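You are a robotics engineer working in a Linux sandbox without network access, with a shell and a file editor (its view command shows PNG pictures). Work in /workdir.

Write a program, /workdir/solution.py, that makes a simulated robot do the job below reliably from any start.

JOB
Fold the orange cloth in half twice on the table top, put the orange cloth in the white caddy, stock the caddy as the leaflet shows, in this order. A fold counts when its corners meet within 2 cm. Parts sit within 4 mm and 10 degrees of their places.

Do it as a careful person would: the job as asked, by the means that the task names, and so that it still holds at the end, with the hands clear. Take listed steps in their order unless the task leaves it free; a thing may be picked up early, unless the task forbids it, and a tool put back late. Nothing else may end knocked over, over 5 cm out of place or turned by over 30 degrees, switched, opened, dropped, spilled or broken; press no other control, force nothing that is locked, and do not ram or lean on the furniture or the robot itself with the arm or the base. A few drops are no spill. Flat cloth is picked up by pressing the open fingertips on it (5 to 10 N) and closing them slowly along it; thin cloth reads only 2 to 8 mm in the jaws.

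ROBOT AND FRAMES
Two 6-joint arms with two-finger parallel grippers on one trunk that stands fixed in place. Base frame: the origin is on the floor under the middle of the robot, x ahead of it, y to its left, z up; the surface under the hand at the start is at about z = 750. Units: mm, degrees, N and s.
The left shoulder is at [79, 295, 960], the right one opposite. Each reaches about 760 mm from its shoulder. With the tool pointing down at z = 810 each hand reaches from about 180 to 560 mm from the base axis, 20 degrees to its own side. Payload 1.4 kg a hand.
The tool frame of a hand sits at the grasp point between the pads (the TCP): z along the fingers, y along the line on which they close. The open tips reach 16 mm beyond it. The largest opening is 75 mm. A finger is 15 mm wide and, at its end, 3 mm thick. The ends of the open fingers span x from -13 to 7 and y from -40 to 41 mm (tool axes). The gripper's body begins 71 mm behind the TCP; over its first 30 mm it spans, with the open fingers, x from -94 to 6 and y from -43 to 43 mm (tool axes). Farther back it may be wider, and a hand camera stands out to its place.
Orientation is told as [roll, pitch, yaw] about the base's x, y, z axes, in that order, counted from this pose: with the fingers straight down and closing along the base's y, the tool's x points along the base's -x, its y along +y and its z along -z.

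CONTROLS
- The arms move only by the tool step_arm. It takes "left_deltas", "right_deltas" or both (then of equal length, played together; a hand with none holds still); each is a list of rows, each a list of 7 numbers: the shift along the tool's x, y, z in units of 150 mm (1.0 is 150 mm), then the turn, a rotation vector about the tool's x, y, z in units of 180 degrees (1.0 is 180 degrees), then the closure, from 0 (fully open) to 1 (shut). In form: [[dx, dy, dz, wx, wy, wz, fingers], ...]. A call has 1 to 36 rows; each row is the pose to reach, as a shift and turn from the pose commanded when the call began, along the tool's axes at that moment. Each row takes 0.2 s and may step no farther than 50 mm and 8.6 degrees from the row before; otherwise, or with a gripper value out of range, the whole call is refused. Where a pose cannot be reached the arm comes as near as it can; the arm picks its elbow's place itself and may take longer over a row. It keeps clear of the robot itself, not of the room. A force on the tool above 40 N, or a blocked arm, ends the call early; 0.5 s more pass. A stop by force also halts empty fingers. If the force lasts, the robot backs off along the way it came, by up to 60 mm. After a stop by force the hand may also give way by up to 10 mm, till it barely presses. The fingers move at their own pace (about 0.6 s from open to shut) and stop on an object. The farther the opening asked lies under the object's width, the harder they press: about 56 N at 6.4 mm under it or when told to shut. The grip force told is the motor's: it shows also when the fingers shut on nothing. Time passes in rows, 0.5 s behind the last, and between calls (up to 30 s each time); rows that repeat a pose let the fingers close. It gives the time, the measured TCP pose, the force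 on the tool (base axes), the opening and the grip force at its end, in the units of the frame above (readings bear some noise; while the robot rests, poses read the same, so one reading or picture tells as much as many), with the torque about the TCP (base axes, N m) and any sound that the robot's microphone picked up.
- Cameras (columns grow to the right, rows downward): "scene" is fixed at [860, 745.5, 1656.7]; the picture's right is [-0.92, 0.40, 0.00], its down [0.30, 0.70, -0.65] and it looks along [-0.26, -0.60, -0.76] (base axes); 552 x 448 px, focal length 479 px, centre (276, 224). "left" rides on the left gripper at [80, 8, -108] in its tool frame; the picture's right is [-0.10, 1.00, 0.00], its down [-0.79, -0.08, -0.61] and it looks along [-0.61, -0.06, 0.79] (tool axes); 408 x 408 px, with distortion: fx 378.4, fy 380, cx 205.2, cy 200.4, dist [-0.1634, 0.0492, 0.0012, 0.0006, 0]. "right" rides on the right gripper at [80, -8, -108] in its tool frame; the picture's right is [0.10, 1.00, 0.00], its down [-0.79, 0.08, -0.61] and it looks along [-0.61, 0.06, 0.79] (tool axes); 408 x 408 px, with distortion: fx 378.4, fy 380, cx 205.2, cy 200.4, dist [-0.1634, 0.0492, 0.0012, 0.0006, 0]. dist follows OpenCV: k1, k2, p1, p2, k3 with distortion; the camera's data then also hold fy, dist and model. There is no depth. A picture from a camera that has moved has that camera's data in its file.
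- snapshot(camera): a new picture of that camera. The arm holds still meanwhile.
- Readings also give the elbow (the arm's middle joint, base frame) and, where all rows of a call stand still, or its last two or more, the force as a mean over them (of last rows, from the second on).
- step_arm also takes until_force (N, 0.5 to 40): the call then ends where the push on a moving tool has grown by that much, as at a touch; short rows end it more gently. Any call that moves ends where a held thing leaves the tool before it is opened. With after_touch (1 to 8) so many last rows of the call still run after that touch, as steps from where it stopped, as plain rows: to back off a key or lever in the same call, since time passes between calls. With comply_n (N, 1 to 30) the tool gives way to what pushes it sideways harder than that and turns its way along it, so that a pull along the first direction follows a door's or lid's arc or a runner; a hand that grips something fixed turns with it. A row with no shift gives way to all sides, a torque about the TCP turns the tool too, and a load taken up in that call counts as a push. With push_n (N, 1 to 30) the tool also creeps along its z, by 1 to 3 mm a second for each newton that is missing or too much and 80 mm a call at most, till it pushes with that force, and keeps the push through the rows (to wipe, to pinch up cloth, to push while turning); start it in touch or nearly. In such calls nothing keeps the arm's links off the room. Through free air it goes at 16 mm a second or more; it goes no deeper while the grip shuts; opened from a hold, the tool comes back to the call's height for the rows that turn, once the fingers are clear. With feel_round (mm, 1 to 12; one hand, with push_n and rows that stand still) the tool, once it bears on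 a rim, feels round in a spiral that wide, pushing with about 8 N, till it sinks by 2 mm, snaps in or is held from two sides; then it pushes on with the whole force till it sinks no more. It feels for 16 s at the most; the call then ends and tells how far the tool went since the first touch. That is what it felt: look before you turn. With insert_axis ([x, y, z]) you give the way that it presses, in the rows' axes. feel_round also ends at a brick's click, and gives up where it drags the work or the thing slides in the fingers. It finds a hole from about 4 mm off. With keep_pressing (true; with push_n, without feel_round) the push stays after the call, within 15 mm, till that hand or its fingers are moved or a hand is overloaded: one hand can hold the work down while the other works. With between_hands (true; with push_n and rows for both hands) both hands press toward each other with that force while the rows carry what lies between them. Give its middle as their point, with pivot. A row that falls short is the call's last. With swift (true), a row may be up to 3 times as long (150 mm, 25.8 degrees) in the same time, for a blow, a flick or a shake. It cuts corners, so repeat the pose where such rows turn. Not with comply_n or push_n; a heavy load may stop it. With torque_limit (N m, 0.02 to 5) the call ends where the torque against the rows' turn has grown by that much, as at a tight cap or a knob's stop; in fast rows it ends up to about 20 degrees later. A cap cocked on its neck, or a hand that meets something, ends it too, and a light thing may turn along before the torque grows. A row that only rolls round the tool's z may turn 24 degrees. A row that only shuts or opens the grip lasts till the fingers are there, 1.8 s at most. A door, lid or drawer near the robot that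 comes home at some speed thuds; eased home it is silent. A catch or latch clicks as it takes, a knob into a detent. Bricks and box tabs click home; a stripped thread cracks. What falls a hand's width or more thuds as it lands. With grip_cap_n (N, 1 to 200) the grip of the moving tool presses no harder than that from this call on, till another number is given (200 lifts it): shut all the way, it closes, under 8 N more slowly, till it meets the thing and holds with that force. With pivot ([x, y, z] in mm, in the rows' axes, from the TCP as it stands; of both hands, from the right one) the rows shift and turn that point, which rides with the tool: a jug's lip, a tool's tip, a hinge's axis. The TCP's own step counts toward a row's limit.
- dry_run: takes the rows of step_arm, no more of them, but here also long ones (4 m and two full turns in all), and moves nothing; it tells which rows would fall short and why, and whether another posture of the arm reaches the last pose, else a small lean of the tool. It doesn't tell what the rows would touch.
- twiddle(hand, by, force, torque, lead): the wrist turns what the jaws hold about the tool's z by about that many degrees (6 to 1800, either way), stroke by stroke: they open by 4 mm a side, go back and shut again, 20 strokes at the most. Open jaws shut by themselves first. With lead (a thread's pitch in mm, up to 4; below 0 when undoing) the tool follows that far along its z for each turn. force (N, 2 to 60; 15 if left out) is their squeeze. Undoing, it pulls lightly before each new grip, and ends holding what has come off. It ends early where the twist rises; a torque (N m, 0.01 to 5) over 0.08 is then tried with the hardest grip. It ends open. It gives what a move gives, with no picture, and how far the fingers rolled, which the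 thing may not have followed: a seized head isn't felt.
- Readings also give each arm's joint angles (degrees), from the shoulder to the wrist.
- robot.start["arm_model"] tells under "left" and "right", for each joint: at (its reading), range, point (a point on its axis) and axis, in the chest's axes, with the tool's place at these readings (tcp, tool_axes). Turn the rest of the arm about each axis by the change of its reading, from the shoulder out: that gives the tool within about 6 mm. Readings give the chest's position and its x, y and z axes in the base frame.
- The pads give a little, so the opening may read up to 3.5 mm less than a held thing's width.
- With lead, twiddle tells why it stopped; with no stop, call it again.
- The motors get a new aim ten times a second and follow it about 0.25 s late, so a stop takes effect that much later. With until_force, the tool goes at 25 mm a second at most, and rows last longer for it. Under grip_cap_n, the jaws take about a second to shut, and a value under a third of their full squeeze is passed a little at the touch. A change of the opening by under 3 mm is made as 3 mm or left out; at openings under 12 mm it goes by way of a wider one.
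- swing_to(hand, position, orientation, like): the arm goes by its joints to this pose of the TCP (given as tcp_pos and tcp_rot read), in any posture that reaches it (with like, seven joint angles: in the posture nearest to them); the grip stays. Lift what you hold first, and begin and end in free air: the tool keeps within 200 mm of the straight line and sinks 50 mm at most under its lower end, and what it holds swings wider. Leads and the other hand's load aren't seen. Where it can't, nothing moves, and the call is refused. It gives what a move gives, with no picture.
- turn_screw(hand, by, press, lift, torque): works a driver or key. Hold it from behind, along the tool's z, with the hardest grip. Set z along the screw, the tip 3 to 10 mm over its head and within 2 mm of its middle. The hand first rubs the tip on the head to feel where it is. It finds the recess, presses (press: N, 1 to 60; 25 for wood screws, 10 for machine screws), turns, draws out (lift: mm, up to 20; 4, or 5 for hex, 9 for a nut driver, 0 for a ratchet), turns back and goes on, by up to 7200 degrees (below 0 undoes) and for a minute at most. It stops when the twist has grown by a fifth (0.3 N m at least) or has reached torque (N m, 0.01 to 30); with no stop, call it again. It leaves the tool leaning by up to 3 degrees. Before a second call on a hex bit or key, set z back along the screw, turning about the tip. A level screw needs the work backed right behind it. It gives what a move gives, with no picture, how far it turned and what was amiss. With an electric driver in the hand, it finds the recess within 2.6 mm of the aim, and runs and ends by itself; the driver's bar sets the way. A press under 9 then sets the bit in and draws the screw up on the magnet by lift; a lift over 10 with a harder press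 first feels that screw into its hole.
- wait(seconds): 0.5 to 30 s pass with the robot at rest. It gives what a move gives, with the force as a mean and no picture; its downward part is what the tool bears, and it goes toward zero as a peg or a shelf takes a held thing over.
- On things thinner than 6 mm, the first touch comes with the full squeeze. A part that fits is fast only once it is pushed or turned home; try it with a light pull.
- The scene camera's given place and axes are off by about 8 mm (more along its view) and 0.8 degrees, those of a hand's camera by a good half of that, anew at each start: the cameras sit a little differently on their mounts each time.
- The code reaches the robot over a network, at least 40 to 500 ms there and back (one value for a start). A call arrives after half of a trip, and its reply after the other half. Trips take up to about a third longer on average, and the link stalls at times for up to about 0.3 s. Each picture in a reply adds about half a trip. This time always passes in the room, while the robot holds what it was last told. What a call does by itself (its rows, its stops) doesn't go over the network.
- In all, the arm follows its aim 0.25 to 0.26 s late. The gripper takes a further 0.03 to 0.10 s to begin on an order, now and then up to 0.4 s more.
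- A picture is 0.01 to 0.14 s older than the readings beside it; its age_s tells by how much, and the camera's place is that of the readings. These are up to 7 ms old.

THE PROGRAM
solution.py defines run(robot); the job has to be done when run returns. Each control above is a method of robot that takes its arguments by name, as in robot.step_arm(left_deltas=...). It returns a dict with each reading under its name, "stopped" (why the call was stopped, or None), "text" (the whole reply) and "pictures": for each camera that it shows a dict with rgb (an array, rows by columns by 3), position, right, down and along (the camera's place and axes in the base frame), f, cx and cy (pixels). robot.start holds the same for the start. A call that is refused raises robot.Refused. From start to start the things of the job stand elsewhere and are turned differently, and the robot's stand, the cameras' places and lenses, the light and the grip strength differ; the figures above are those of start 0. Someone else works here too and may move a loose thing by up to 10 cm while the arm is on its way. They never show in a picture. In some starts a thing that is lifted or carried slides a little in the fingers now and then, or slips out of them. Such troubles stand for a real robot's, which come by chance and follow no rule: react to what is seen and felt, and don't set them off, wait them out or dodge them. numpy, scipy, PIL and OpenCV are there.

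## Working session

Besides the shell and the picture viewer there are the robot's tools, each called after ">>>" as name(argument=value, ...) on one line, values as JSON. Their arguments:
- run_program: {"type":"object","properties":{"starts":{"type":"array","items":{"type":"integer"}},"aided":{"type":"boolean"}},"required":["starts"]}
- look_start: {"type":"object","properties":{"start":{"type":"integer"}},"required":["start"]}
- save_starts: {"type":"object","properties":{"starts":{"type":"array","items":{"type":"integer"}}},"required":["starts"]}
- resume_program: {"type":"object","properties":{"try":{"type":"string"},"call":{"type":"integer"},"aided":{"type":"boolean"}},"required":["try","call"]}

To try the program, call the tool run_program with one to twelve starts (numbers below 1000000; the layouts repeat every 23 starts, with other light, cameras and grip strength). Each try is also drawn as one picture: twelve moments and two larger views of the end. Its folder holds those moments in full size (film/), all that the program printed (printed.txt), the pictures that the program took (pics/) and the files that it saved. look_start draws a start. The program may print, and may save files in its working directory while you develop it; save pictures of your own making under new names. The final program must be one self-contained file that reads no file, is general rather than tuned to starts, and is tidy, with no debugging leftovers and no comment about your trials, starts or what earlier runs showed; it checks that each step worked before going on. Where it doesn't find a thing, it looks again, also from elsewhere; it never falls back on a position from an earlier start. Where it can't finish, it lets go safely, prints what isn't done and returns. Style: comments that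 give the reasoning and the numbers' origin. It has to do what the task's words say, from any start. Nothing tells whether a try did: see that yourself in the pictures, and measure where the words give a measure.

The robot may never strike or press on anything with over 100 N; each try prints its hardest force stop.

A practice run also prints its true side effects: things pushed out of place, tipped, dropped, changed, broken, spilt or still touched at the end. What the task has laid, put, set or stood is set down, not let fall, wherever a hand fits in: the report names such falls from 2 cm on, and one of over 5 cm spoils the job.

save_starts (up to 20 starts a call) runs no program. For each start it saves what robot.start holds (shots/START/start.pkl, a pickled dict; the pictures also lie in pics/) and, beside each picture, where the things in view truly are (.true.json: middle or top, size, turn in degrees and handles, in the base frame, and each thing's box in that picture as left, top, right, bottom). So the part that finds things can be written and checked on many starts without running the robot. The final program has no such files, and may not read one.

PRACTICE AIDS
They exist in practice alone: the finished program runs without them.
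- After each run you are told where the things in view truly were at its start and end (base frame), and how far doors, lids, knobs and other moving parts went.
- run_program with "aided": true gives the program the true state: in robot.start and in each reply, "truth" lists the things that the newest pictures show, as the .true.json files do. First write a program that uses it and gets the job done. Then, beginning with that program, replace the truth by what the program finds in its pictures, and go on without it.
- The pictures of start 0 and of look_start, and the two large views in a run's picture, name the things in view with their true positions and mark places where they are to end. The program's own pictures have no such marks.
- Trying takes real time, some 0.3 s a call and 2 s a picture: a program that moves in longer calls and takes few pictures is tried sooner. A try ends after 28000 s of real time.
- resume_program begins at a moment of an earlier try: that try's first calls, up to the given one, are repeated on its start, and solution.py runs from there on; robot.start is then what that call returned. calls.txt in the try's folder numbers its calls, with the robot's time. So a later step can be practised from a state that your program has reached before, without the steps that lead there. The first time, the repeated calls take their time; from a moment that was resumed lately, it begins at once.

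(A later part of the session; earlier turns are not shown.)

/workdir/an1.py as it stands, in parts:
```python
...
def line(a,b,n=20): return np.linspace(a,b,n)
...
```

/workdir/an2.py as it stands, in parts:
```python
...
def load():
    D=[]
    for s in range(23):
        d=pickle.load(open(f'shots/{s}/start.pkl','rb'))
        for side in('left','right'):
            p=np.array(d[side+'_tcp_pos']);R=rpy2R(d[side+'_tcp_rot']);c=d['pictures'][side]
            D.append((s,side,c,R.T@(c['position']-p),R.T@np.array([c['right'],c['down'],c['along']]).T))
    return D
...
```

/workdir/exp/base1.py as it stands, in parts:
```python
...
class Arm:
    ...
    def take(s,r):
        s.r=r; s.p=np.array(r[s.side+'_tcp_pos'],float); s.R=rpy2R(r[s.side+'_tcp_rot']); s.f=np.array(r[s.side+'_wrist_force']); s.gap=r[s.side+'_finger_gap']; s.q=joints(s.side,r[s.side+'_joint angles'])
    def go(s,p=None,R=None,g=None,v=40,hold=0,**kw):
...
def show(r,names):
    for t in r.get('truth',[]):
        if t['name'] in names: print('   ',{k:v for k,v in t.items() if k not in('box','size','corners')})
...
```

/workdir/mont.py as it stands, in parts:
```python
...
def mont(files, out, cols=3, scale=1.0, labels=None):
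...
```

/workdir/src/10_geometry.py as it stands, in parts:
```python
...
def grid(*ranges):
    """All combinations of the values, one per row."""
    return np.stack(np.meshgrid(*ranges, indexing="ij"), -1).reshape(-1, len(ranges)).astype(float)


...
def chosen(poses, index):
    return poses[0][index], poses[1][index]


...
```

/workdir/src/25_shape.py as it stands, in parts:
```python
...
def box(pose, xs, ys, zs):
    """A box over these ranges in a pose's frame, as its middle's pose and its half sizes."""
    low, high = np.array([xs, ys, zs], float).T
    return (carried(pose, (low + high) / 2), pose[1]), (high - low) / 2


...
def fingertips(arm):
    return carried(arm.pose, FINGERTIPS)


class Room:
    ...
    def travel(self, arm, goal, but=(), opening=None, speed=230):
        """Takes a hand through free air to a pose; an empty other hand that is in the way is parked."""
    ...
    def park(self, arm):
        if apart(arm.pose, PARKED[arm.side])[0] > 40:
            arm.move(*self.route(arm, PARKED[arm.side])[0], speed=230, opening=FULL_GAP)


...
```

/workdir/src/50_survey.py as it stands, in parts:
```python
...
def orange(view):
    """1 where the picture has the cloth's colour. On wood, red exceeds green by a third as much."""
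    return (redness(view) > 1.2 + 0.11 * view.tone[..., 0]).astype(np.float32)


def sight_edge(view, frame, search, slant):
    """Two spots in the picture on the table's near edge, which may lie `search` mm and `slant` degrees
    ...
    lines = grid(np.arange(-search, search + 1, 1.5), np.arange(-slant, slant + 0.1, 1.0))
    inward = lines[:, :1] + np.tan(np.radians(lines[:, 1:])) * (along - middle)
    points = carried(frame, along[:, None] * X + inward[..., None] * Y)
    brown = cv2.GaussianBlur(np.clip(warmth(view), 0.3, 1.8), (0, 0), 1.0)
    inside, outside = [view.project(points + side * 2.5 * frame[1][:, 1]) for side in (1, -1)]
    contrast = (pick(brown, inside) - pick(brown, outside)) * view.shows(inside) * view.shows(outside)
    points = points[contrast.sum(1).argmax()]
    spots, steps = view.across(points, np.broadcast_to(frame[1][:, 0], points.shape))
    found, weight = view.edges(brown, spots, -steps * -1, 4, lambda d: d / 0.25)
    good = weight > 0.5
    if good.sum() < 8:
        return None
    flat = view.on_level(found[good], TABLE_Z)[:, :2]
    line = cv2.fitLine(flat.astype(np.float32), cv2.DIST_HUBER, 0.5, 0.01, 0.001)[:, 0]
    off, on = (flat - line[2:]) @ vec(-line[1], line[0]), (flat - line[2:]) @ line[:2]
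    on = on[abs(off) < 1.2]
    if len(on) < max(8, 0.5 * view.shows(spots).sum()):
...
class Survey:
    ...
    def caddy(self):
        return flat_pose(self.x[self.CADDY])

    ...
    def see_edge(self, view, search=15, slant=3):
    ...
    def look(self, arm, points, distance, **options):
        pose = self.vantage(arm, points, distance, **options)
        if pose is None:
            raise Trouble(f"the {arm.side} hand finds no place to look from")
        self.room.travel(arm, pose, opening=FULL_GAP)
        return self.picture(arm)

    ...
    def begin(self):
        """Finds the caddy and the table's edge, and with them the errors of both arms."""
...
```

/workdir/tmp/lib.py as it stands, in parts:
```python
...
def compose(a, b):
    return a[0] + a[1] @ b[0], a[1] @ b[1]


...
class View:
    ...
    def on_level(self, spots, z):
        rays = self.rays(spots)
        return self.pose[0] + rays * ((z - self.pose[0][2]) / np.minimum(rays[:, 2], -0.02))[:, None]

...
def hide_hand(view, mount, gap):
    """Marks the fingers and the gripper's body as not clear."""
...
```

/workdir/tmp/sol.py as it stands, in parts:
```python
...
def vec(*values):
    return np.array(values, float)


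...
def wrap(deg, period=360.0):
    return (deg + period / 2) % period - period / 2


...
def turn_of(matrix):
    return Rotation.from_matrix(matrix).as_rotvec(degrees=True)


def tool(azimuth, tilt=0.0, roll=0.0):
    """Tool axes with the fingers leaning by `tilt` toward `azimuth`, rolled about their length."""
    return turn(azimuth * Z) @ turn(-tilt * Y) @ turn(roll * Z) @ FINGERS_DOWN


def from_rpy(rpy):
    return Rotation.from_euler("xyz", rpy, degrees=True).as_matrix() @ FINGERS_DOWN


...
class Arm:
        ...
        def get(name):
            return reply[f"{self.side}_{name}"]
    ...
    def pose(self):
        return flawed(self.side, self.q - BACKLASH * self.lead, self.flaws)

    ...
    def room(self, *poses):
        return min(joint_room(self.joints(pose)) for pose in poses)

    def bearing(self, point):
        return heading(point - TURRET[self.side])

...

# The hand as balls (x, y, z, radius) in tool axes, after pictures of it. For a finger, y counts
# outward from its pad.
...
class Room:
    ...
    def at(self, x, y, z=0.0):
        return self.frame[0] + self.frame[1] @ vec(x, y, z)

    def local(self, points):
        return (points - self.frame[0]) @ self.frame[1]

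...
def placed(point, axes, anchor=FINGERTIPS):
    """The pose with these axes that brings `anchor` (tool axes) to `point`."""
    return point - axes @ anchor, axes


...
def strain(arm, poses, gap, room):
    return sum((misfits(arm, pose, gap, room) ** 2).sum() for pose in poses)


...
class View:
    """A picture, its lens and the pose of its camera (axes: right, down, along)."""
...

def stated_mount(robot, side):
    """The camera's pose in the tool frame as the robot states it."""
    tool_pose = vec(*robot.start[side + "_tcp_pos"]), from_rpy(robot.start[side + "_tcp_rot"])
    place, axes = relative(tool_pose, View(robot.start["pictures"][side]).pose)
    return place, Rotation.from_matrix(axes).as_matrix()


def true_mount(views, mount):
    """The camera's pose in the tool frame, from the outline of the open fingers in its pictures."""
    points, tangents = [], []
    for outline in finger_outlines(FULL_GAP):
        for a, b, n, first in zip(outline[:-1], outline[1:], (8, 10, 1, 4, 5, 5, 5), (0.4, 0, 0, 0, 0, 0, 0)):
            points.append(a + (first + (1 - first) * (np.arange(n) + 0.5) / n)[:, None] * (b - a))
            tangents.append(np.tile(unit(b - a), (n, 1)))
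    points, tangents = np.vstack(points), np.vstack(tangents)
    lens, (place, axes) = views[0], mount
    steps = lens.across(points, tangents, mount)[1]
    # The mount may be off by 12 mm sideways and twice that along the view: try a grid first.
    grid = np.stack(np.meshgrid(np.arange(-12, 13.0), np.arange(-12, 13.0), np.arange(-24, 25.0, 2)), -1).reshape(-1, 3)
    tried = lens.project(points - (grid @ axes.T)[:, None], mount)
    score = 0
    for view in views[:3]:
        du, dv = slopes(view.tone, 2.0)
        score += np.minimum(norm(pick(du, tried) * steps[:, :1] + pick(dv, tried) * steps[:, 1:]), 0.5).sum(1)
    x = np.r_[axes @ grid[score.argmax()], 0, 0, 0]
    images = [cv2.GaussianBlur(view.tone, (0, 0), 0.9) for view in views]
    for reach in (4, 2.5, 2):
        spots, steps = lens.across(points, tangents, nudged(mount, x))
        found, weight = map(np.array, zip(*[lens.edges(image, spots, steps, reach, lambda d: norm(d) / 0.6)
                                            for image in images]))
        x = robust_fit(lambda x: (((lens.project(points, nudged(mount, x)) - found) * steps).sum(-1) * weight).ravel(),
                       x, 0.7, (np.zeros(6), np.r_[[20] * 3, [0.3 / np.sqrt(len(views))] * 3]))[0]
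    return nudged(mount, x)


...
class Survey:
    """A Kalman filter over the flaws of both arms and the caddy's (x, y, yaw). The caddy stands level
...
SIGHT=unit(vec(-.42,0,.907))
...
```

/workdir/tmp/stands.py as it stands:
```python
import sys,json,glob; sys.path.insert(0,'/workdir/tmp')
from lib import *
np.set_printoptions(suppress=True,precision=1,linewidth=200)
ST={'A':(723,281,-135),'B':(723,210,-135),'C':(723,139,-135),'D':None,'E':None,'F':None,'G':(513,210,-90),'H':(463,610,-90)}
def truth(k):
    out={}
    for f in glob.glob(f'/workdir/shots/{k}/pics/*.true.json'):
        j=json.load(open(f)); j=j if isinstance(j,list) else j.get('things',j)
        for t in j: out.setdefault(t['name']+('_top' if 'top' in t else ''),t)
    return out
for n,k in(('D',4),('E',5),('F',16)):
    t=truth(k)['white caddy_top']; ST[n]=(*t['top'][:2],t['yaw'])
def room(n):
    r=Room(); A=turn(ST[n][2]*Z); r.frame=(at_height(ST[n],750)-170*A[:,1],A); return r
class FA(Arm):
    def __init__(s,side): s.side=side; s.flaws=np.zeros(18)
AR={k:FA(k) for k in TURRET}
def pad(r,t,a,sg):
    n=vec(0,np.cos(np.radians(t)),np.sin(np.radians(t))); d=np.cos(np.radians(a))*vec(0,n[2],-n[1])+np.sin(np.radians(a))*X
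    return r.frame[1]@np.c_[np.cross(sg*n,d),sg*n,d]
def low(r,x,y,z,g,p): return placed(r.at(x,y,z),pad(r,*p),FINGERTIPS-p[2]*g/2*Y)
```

```bash
cd /workdir && python - <<'E'
from mont import *
import cv2
ims=[cv2.imread(f'start0/pics/000_scene.png')]
cv2.imwrite('tmp/a.png',cv2.resize(ims[0],None,fx=1.8,fy=1.8,interpolation=cv2.INTER_CUBIC))
E
cat mont.py; cat tmp/parts.py; python tmp/parts.py | head -60
```

```text
import sys, cv2, numpy as np
def mont(files, out, cols=3, scale=1.0, labels=None):
    ims=[cv2.imread(f) if isinstance(f,str) else f for f in files]
    ims=[cv2.resize(i,None,fx=scale,fy=scale,interpolation=cv2.INTER_CUBIC if scale>1 else cv2.INTER_AREA) for i in ims]
    h=max(i.shape[0] for i in ims); w=max(i.shape[1] for i in ims)
    rows=(len(ims)+cols-1)//cols
    M=np.zeros((rows*h,cols*w,3),np.uint8)
    for k,i in enumerate(ims):
        r,c=divmod(k,cols); M[r*h:r*h+i.shape[0],c*w:c*w+i.shape[1]]=i
        l=labels[k] if labels else (files[k][-24:] if isinstance(files[k],str) else str(k))
        cv2.putText(M,str(l),(c*w+4,r*h+14),0,0.45,(0,255,255),1)
    cv2.imwrite(out,M)
if __name__=='__main__':
    mont(sys.argv[4:],sys.argv[1],int(sys.argv[2]),float(sys.argv[3]))
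from stands import *
names=['sealed blue spray','small refill bottle','small water bottle','orange funnel','neck brush','kit board']
for k in range(23):
    T=truth(k); c=T.get('white caddy_top')
    if c is None: print(k,'no caddy'); continue
    A=turn(c['yaw']*Z); o=at_height(c['top'],750)-170*A[:,1]; line=f'{k:2d}'
    for n in names:
        t=T.get(n)
        if t is None: line+=' | -'; continue
        p=(vec(*t['centre'])-o)@A; line+=f" | {p[0]:.0f},{p[1]:.0f},{p[2]:.0f}"+(f" y{wrap(t['yaw']-c['yaw']):.0f}" if n=='kit board' or (p[2]<25 and 'funnel' not in n) else '')
    print(line)
print({n:{a:b for a,b in truth(8)[n].items() if a!='box'} for n in names})
 0 | 453,46,64 | 484,129,50 | 530,87,50 | 499,198,37 | 564,187,62 | 516,129,19 y-9
 1 | 560,96,64 | 480,125,50 | 448,34,44 | 481,218,37 | 547,218,62 | 509,153,19 y0
 2 | 540,145,64 | 554,78,50 | 499,79,50 | 455,41,31 | 547,215,62 | 505,153,19 y-5
 3 | 484,132,64 | 546,61,50 | 457,78,50 | 507,200,37 | 571,183,62 | 517,131,19 y-15
 4 | 582,162,64 | 391,125,21 y-158 | 516,128,50 | 494,219,37 | 559,220,62 | 523,155,19 y1
 5 | 569,145,64 | 408,116,18 y84 | 530,26,44 | 451,227,31 | 576,215,62 | 533,153,19 y-4
 6 | 384,78,20 y68 | 478,135,50 | 540,52,50 | 522,200,37 | 586,186,62 | 535,131,19 y-12
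 7 | 638,89,16 y-104 | 519,132,50 | 520,67,50 | 459,207,37 | 561,207,62 | 508,154,19 y-14
 8 | 581,134,64 | 516,142,50 | 537,71,50 | 449,244,31 | 575,203,62 | 544,135,19 y6
 9 | 658,92,15 y93 | 576,157,50 | 475,75,50 | 454,246,31 | 558,205,62 | 520,140,19 y0
10 | 648,184,15 y100 | 392,118,21 y106 | 552,57,50 | 476,206,37 | 540,218,62 | 514,147,19 y10
11 | 660,92,15 y99 | 499,133,50 | 531,63,50 | 450,70,31 | 569,204,62 | 531,138,19 y1
12 | 462,236,64 | 575,84,50 | 470,143,50 | 452,31,31 | 559,202,62 | 522,137,19 y0
13 no caddy
14 | 383,19,16 y106 | 474,102,50 | 651,148,18 y92 | 449,236,31 | 558,205,62 | 520,140,19 y0
15 | 644,186,16 y91 | 392,47,21 y96 | 643,103,18 y-86 | 479,211,37 | 545,217,62 | 513,149,19 y5
16 | 574,167,64 | 389,150,21 y85 | 474,55,50 | 492,212,37 | 557,210,62 | 516,146,19 y-3
17 | 477,59,64 | 447,124,50 | 562,74,50 | 456,188,37 | 521,202,62 | 497,131,19 y12
18 | 558,140,64 | 462,58,50 | 525,67,50 | 455,251,31 | 573,183,62 | 527,124,19 y-8
19 | 541,172,64 | 554,97,50 | 482,59,50 | 457,137,37 | 547,224,62 | 511,158,19 y3
20 | 590,133,64 | 406,114,21 y-78 | 497,52,50 | 497,202,37 | 562,212,62 | 535,142,19 y9
21 | 574,116,64 | 644,56,18 y84 | 491,41,50 | 480,116,37 | 559,187,62 | 520,122,19 y-1
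22 | 592,149,58 | 456,59,50 | 457,153,50 | 489,217,37 | 555,212,62 | 512,150,19 y-4
{'sealed blue spray': {'name': 'sealed blue spray', 'centre': [287.0, -175.0, 814.0], 'size': [31.0, 31.0, 116.0], 'yaw': -39.0, 'tilt': 0, 'foot_top_z': [756.0, 871.0]}, 'small refill bottle': {'name': 'small refill bottle', 'centre': [338.0, -135.0, 800.0], 'size': [36.0, 36.0, 89.0], 'yaw': -66.0, 'tilt': 0, 'foot_top_z': [756.0, 845.0]}, 'small water bottle': {'name': 'small water bottle', 'centre': [273.0, -100.0, 800.0], 'size': [36.0, 36.0, 89.0], 'yaw': 128.0, 'tilt': 0, 'foot_top_z': [756.0, 845.0]}, 'orange funnel': {'name': 'orange funnel', 'centre': [458.0, -160.0, 781.0], 'size': [46.0, 46.0, 62.0], 'yaw': -48.0, 'tilt': 0, 'foot_top_z': [750.0, 812.0]}, 'neck brush': {'name': 'neck brush', 'centre': [340.0, -220.0, 812.0], 'size': [13.0, 13.0, 113.0], 'yaw': -39.0, 'tilt': 0, 'foot_top_z': [756.0, 869.0]}, 'kit board': {'name': 'kit board', 'centre': [313.0, -150.0, 769.0], 'size': [120.0, 200.0, 38.0], 'yaw': -129.0, 'tilt': 0, 'foot_top_z': [750.0, 788.0]}}
```

View /workdir/tmp/a.png

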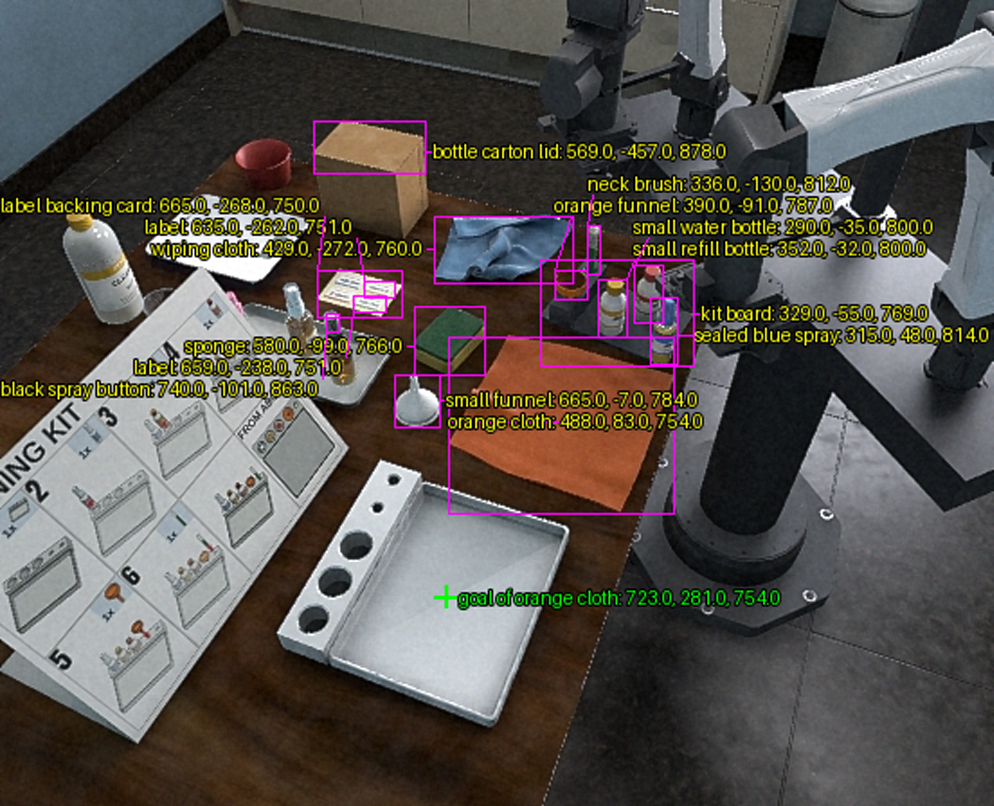

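```bash
cd /workdir && mkdir -p old/exp && cp exp/* old/exp/ && cat > exp/dbg.py <<'E'


# ---- development only
import pickle, os, time, traceback
np.set_printoptions(suppress=True,precision=1,linewidth=220)
LOG=[]; NOW={}; _F=open('log.txt','w')
START=int(os.getcwd().split('start')[-1]) if 'start' in os.getcwd() else int(os.environ.get('K',0))
def log(*a): print(f"{NOW.get('t',0):6.1f} c{NOW.get('n',0)}",*a,file=_F,flush=True)
def extra(r): return ' '.join(l for l in r['text'].split('\n') if not l.startswith(('left_','right_','chest','time_s','stopped','truth','left joints','right joints')))[:200]
class Spy:
    def __init__(s,r): s.r=r; s.start=r.start; s.Refused=r.Refused; NOW['robot']=s; NOW['truth']=r.start.get('truth')
    def __getattr__(s,n):
        def f(**k):
            o=getattr(s.r,n)(**k); NOW['t']=o.get('time_s',NOW.get('t',0)); NOW['n']=NOW.get('n',0)+1; NOW['reply']=o
            if n=='snapshot': NOW['truth']=o.get('truth')
            return o
        return f
def loc(p): 
    r=NOW['S'].room
    return p if r.frame is None else r.local(p)
_drive=drive
def drive(paths,free=True,**o):
    s=_drive(paths,free,**o)
    for a,p in paths.items():
        log('  go',a.side[0],len(p),loc(fingertips(a)),'e',a.pose[0]-p[-1][0],turn_of(a.pose[1]@p[-1][1].T),'F',a.force,'gap',a.gap,s or '',extra(NOW['reply']) if s else '')
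    return s
_grip=grip
def grip(o,**k):
    s=_grip(o,**k); log('  grip',[(a.side[0],round(r[-1],1),a.gap) for a,r in o.items()],k or '',s or ''); return s
_init=Survey.__init__
def init(s,*a): NOW['S']=s; _init(s,*a)
Survey.__init__=init
_picture=Survey.picture
def picture(s,arm):
    v=_picture(s,arm); LOG.append(dict(view=v,truth=NOW['truth'],t=NOW.get('t'),x=s.x.copy(),mounts=dict(s.mounts),frame=s.room.frame,tool=arm.pose,tag=traceback.extract_stack()[-3].name)); v.n=len(LOG)-1
    log('PIC',len(LOG)-1,arm.side,LOG[-1]['tag']); return v
Survey.picture=picture
def scene():
    v=View(NOW['robot'].snapshot(camera='scene')['pictures']['scene']); v.side='scene'
    LOG.append(dict(view=v,truth=NOW['truth'],t=NOW.get('t'),frame=NOW['S'].room.frame,tag='scene')); return len(LOG)-1
def traced(cls,name,show=lambda r:r):
    f=getattr(cls,name)
    def g(*a,**k):
        t=time.process_time(); r=f(*a,**k); log(name,show(r),f'{time.process_time()-t:.2f}s'); return r
    setattr(cls,name,g)
traced(Survey,'see_caddy'); traced(Survey,'see_edge'); traced(Room,'route',lambda r:(len(r[0]),round(r[1],1))); traced(Survey,'vantage',lambda r:r is not None)
def find(truth,name,key='centre'):
    return next((t for t in truth or () if t['name']==name and key in t),None)
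def save():
    out=[dict(e,view={k:x for k,x in vars(e['view']).items() if k not in('tone','clear')}) for e in LOG]
    S=NOW.get('S')
    pickle.dump(dict(pics=out,start=NOW['robot'].start.get('truth'),x=S and S.x,cov=S and S.cov,mounts=S and S.mounts,frame=S and S.room.frame),open('log.pkl','wb'))
E
cat > exp/tail.py <<'E'


_run=run
def run(robot):
    try: _run(Spy(robot))
    except Exception as e:
        log(traceback.format_exc()); print('CRASH',repr(e)[:200])
    finally: save()
E
cat > mk.sh <<'E'
#!/bin/bash
# mk.sh [exp/file.py] : tmp/sol.py = all modules + debug helpers (+ experiment); tmp/lib.py = modules alone
cat src/*.py > tmp/lib.py
cat src/*.py exp/dbg.py $@ exp/tail.py > tmp/sol.py
E
cat > fake.py <<'E'
# kinematic stand-in for the robot, to catch plain bugs before a run
import pickle,sys,json,os,time,numpy as np
os.makedirs('/workdir/tmp/fk',exist_ok=True); os.chdir('/workdir/tmp/fk')
G={}; exec(compile(open('/workdir/tmp/sol.py').read(),'/workdir/tmp/sol.py','exec'),G)
class R:
    class Refused(Exception): pass
    def __init__(s,n):
        s.start=pickle.load(open(f'/workdir/shots/{n}/start.pkl','rb')); s.start['truth']=json.load(open(f'/workdir/shots/{n}/pics/000_scene.true.json'))['things']
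        s.c={h:(np.array(s.start[h+'_tcp_pos']),G['from_rpy'](s.start[h+'_tcp_rot'])) for h in('left','right')}; s.t=0; s.gap={h:75. for h in s.c}
        s.m={h:G['stated_mount'](s,h) for h in s.c}
    def rep(s):
        r=dict(s.start); r['stopped']=None; r['text']=''; r['time_s']=round(s.t,1); r['pictures']=dict(r['pictures'])
        for h,(p,A) in s.c.items():
            r[h+'_tcp_pos']=p.tolist(); r[h+'_tcp_rot']=G['to_rpy'](A).tolist(); c=G['compose']((p,A),s.m[h]); r[h+'_finger_gap']=max(s.gap[h],3)
            r['pictures'][h]=dict(r['pictures'][h],position=c[0],right=c[1][:,0],down=c[1][:,1],along=c[1][:,2])
        return r
    def step_arm(s,**k):
        for h in s.c:
            if h+'_deltas' in k:
                d=np.array(k[h+'_deltas']); assert len(d)<=36; p,A=s.c[h]; s.c[h]=(p+A@d[-1,:3]*150,A@G['turn'](d[-1,3:6]*180)); s.gap[h]=75*(1-d[-1,6]); assert 0<=d[:,6].min()<=d[:,6].max()<=1
        s.t+=len(d)*.2+.7; return s.rep()
    def swing_to(s,hand,position,orientation): s.c[hand]=(np.array(position),G['from_rpy'](orientation)); s.t+=2.5; return s.rep()
    def snapshot(s,camera): s.t+=.3; return s.rep()
    def wait(s,seconds): s.t+=seconds; return s.rep()
G["Survey"].see_caddy=lambda s,*a:True
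G["Survey"].see_edge=lambda s,*a:True
G['true_mount']=lambda v,m:m
if os.path.exists('/workdir/exp/fakes.py'): exec(open('/workdir/exp/fakes.py').read(),G)
for n in sys.argv[1:]: r=R(int(n)); t=time.process_time(); G['START']=int(n); G['run'](r); print(n,'time',round(r.t),'cpu',round(time.process_time()-t,1))
E
cat > exp/o1.py <<'E'
def run(robot):
    S=Survey(robot); V=S.begin(); room=S.room
E
./mk.sh exp/o1.py; python fake.py 0 3 6 13; head -50 tmp/fk/log.txt
```

```text
0 time 34 cpu 0.6
3 time 33 cpu 0.6
6 time 35 cpu 0.6
CRASH Trouble('the caddy was not found')
13 time 24 cpu 2.1
   5.0 c2 vantage True 0.02s
   5.0 c2 route (10, np.float64(0.0)) 0.00s
   7.9 c3   go l 11 [ 517.6  346.5 1008.8] e [ 0.8 -0.2 -3.7] [ 1.1  1.1 -0.8] F [ 0.2 -0.2 -0.3] gap 75.0  
   8.2 c4 PIC 0 left calibrate
   8.2 c4 vantage True 0.02s
   8.2 c4 route (15, np.float64(0.0)) 0.00s
  10.9 c5   go l 10 [470.6 165.8 963.3] e [-1.2 -1.9  3.8] [-0.5 -1.2  0.5] F [ 0.2 -0.2 -0.3] gap 75.0  
  11.2 c6 PIC 1 left calibrate
  11.2 c6 vantage True 0.02s
  11.2 c6 route (13, np.float64(0.0)) 0.00s
  14.1 c7   go l 11 [547.8  67.6 971.4] e [ 1.5 -3.3 -4.5] [ 0.2 -0.   0.5] F [ 0.2 -0.2 -0.3] gap 75.0  
  14.4 c8 PIC 2 left calibrate
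  14.4 c8 vantage True 0.03s
  14.4 c8 route (6, np.float64(0.0)) 0.00s
  16.5 c9   go l 7 [326.  97. 222.] e [-2.3  2.5 -0.1] [-0.5  0.7  1.2] F [ 0.2 -0.2 -0.3] gap 75.0  
  16.8 c10 PIC 3 left begin
  16.8 c10 route (27, np.float64(0.0)) 0.01s
  19.9 c11   go l 12 [ 230.5 -294.9  233.1] e [ 0.1 -0.1 -1.2] [ 0.1 -0.5 -0.6] F [ 0.2 -0.2 -0.3] gap 75.0  
  19.9 c11 vantage True 0.04s
  19.9 c11 route (18, np.float64(0.0)) 0.00s
  25.2 c12   go r 23 [232.5 248.8 251.5] e [ 2.3  4.9 -1.9] [-0.7 -1.1  0.4] F [ 0.1 -0.6 -0.2] gap 75.0  
  25.5 c13 PIC 4 right calibrate
  25.5 c13 vantage True 0.03s
  25.5 c13 route (18, np.float64(0.0)) 0.00s
  28.8 c14   go r 13 [286.9 101.5 167.6] e [-3.   0.6 -5.8] [-0.7  0.1 -0.6] F [ 0.1 -0.6 -0.2] gap 75.0  
  29.1 c15 PIC 5 right calibrate
  29.1 c15 vantage True 0.03s
  29.1 c15 route (19, np.float64(0.0)) 0.00s
  33.4 c16   go r 18 [312.8  92.2 355.3] e [-2.  -5.2  3.5] [ 0.5  1.  -0.6] F [ 0.1 -0.6 -0.2] gap 75.0  
  33.7 c17 PIC 6 right calibrate
   5.0 c19 vantage True 0.02s
   5.0 c19 route (12, np.float64(0.0)) 0.00s
   7.9 c20   go l 11 [514.7 215.7 998. ] e [-1.2 -5.5 -4.3] [-0.7  1.3  0.1] F [-0.7  1.5  0.3] gap 75.0  
   8.2 c21 PIC 7 left calibrate
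   8.2 c21 vantage True 0.02s
   8.2 c21 route (14, np.float64(0.0)) 0.00s
  10.7 c22   go l 9 [457.   27.4 960.3] e [-0.7 -0.5  3.7] [-0.  -1.2  0.2] F [-0.7  1.5  0.3] gap 75.0  
  11.0 c23 PIC 8 left calibrate
  11.0 c23 vantage True 0.02s
  11.0 c23 route (9, np.float64(0.0)) 0.00s
  14.1 c24   go l 12 [ 453.    69.  1157.9] e [-2.6  4.1 12.9] [-0.9 -1.3  0.6] F [-0.7  1.5  0.3] gap 75.0  
  14.4 c25 PIC 9 left calibrate
  14.4 c25 vantage True 0.04s
  14.4 c25 route (7, np.float64(0.0)) 0.00s
  16.5 c26   go l 7 [ -1.4 -82.7 298.4] e [ 0.3 -5.7 -5.3] [ 0.3 -0.5 -1.1] F [-0.7  1.5  0.3] gap 75.0  
  16.8 c27 PIC 10 left begin
  16.8 c27 route (23, np.float64(0.0)) 0.00s
  21.1 c28   go l 18 [-620.5  137.1  233.3] e [-6.2 -0.4 -0.9] [0.4 0.9 0.4] F [-0.7  1.5  0.3] gap 75.0  
  21.1 c28 vantage True 0.04s
  21.1 c28 route (17, np.float64(0.0)) 0.00s
```

```bash
cd /workdir && cat > tmp/t1.py <<'E'
import sys,pickle,glob; sys.path.insert(0,'/workdir/tmp'); sys.path.insert(0,'/workdir')
from lib import *
from mont import mont
np.set_printoptions(suppress=True,precision=1,linewidth=200)
ims=[]
for d in sorted(glob.glob('runs/02[01]_*')):
    L=pickle.load(open(d+'/log.pkl','rb'))
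    res=[]
    for i,(cam,r,a) in enumerate(L):
        if cam=='scene' or a[cam+'_finger_gap']<70 : continue
        v=View(r['pictures'][cam]); m=a['mounts'][cam]; v.pose=compose(a['pose'],m); hide_hand(v,m,75)
        f=a['frame']; sp=sight_edge(v,f,15,3)
        if sp is None: res.append(None)
        else: res.append(((v.on_level(sp,750)-f[0])@f[1])[:,1].round(1).tolist())
        if len(res)==1:
            im=v.rgb[:,:,::-1].copy(); o=orange(v); im[cv2.Canny((o*255).astype(np.uint8),50,100)>0]=(0,255,0)
            if sp is not None: cv2.line(im,*[tuple(int(x) for x in p) for p in sp],(255,0,255),1)
            ims.append(im[:340])
    print(d,res[:9])
mont(ims,'tmp/a.png',4,0.7)
E
python tmp/t1.py
```

```text
runs/020_start0 [[-2.2, -4.1], [-1.5, -2.8], [-0.9, -3.3], [-1.0, -3.5], [-1.5, -4.1], [-1.1, -3.6]]
runs/020_start17 [[-1.6, -1.6], None, None, [-1.6, -0.5]]
runs/020_start21 [[-0.9, -2.7], [-4.1, -0.9], [-3.3, -0.4], [-3.9, -0.7]]
runs/020_start3 [[-1.2, -1.1], [-1.0, -1.2], [0.0, -0.5], [-0.3, -0.0], [-1.0, -0.5], [-0.2, -0.8], [-1.5, -2.1], [-2.8, -2.5]]
runs/020_start8 [[-4.7, -5.0], [-4.7, -4.8], [-4.1, -4.2], [-4.0, -4.0], None]
runs/021_start0 [[-1.7, -3.4], [-0.9, -2.0], [-0.6, -2.4], [-0.7, -2.1], None, [-1.8, -4.1], [-2.1, -3.9], [-1.9, -3.1], [-2.9, -3.9]]
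runs/021_start17 [[-1.8, -2.5], [-2.5, -1.2], None, None, None, None, None]
runs/021_start21 [[-2.9, -0.1], [-3.5, -0.5], [-3.2, -0.6], [-3.6, -0.6], None, [-1.3, -0.6], [-0.9, -1.1], [-0.8, -2.2], [-0.8, -1.9]]
runs/021_start31 [[-1.3, -1.5], [-0.9, -1.1], [-1.0, -1.1], [-0.6, -0.8], [-0.3, -0.5], [-0.6, -0.7], [-0.8, -1.0]]
runs/021_start54 [[-1.7, -2.8], [-1.5, -2.0], [-1.3, -2.4], [-1.7, -2.6], [-1.6, -2.8], [-2.1, -1.8], [-2.6, -2.5], [-2.3, -2.5], [-1.3, -1.3]]
runs/021_start77 [[0.9, 0.4], [0.5, 0.6], [0.9, 0.7], [1.0, 0.2], [1.5, 0.6]]
runs/021_start8 [[-5.9, -6.3], [-5.5, -6.0], [-5.8, -6.0], [-4.6, -5.3], [-6.0, -6.3], [-5.2, -6.0], [-5.9, -6.0], [-4.5, -5.1], [-4.5, -4.6]]
```

View /workdir/tmp/a.png

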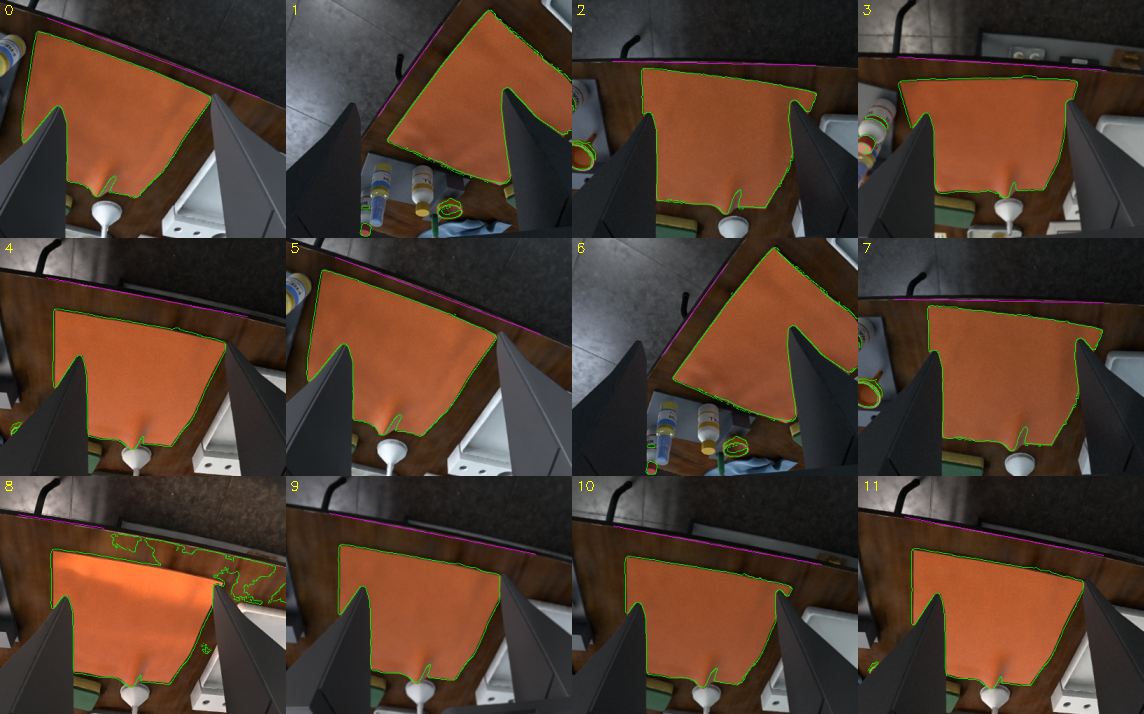

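```bash
cd /workdir && sed -i 's/-steps \* -1, 4/steps, 4/' src/50_survey.py && cat > exp/o1.py <<'E'
NAMES=('sealed blue spray','small refill bottle','small water bottle','orange funnel','neck brush')
def run(robot):
    S=Survey(robot); V=S.begin(); room=S.room; L,R=S.arms['left'],S.arms['right']
    T=robot.start['truth']; c=find(T,'white caddy','top')
    if c: print('caddy',S.x[-3:]-np.r_[c['top'][:2],c['yaw']],'edge',room.local(S.caddy[0]),wrap(S.x[-1]-S.x[-4]),end=' ')
    kit=room.at(*grid((400,650),(10,250),(40,)).T); V=[]
    for a in (R,R,R,L,L):
        V.append(S.look(a,kit,380,earlier=V)); S.see_edge(V[-1])
        if len(V)==3: room.park(R)
    S.see_edge(S.look(L,room.at(*grid((140,430),(-20,290),(0,)).T),380)); room.park(L); scene()
    P={}
    for e in LOG:
        for n in NAMES:
            t=find(e['truth'],n)
            if t: P[n]=t
    for n,t in P.items():
        room.things[n]=np.array([(*t['centre'][:2],z,24) for z in np.linspace(765,t['foot_top_z'][1]-15,4)]) if t['tilt']<30 else np.array([(*t['centre'],55)])
    room.boxes['unknown']=[box(room.frame,(-900,900),(285,900),(0,75)),box(room.frame,(-900,900),(370,900),(0,280)),box(room.frame,(400,640),(0,280),(0,40))]
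    for n,t in P.items():
        p=vec(*t['centre']); mount=S.mounts['right']
        turns=grid(range(-40,41,20),(35,45,55,65),(-30,0,30),(170,200,240)); axes=tool(R.bearing(p)+turns[:,0],turns[:,1],turns[:,2])
        poses=placed(p,axes,mount[0]+SIGHT*turns[:,3:]); cost=room.strain(R,poses,75,margin=25)+turns[:,3]/100+np.random.rand(len(turns))*.6
        if cost.min()<6: room.travel(R,chosen(poses,cost.argmin())); S.picture(R)
    print('t',NOW['t'])
E
./mk.sh exp/o1.py; python fake.py 0 6; cp tmp/sol.py solution.py
```

```text
caddy [ -9.   1. 357.] edge [  0. 167.   0.] 0.0 t 82.0
0 time 82 cpu 1.1
caddy [ -3.   6. 360.] edge [ -0. 167.   0.] 0.0 t 80.4
6 time 80 cpu 1.0
```

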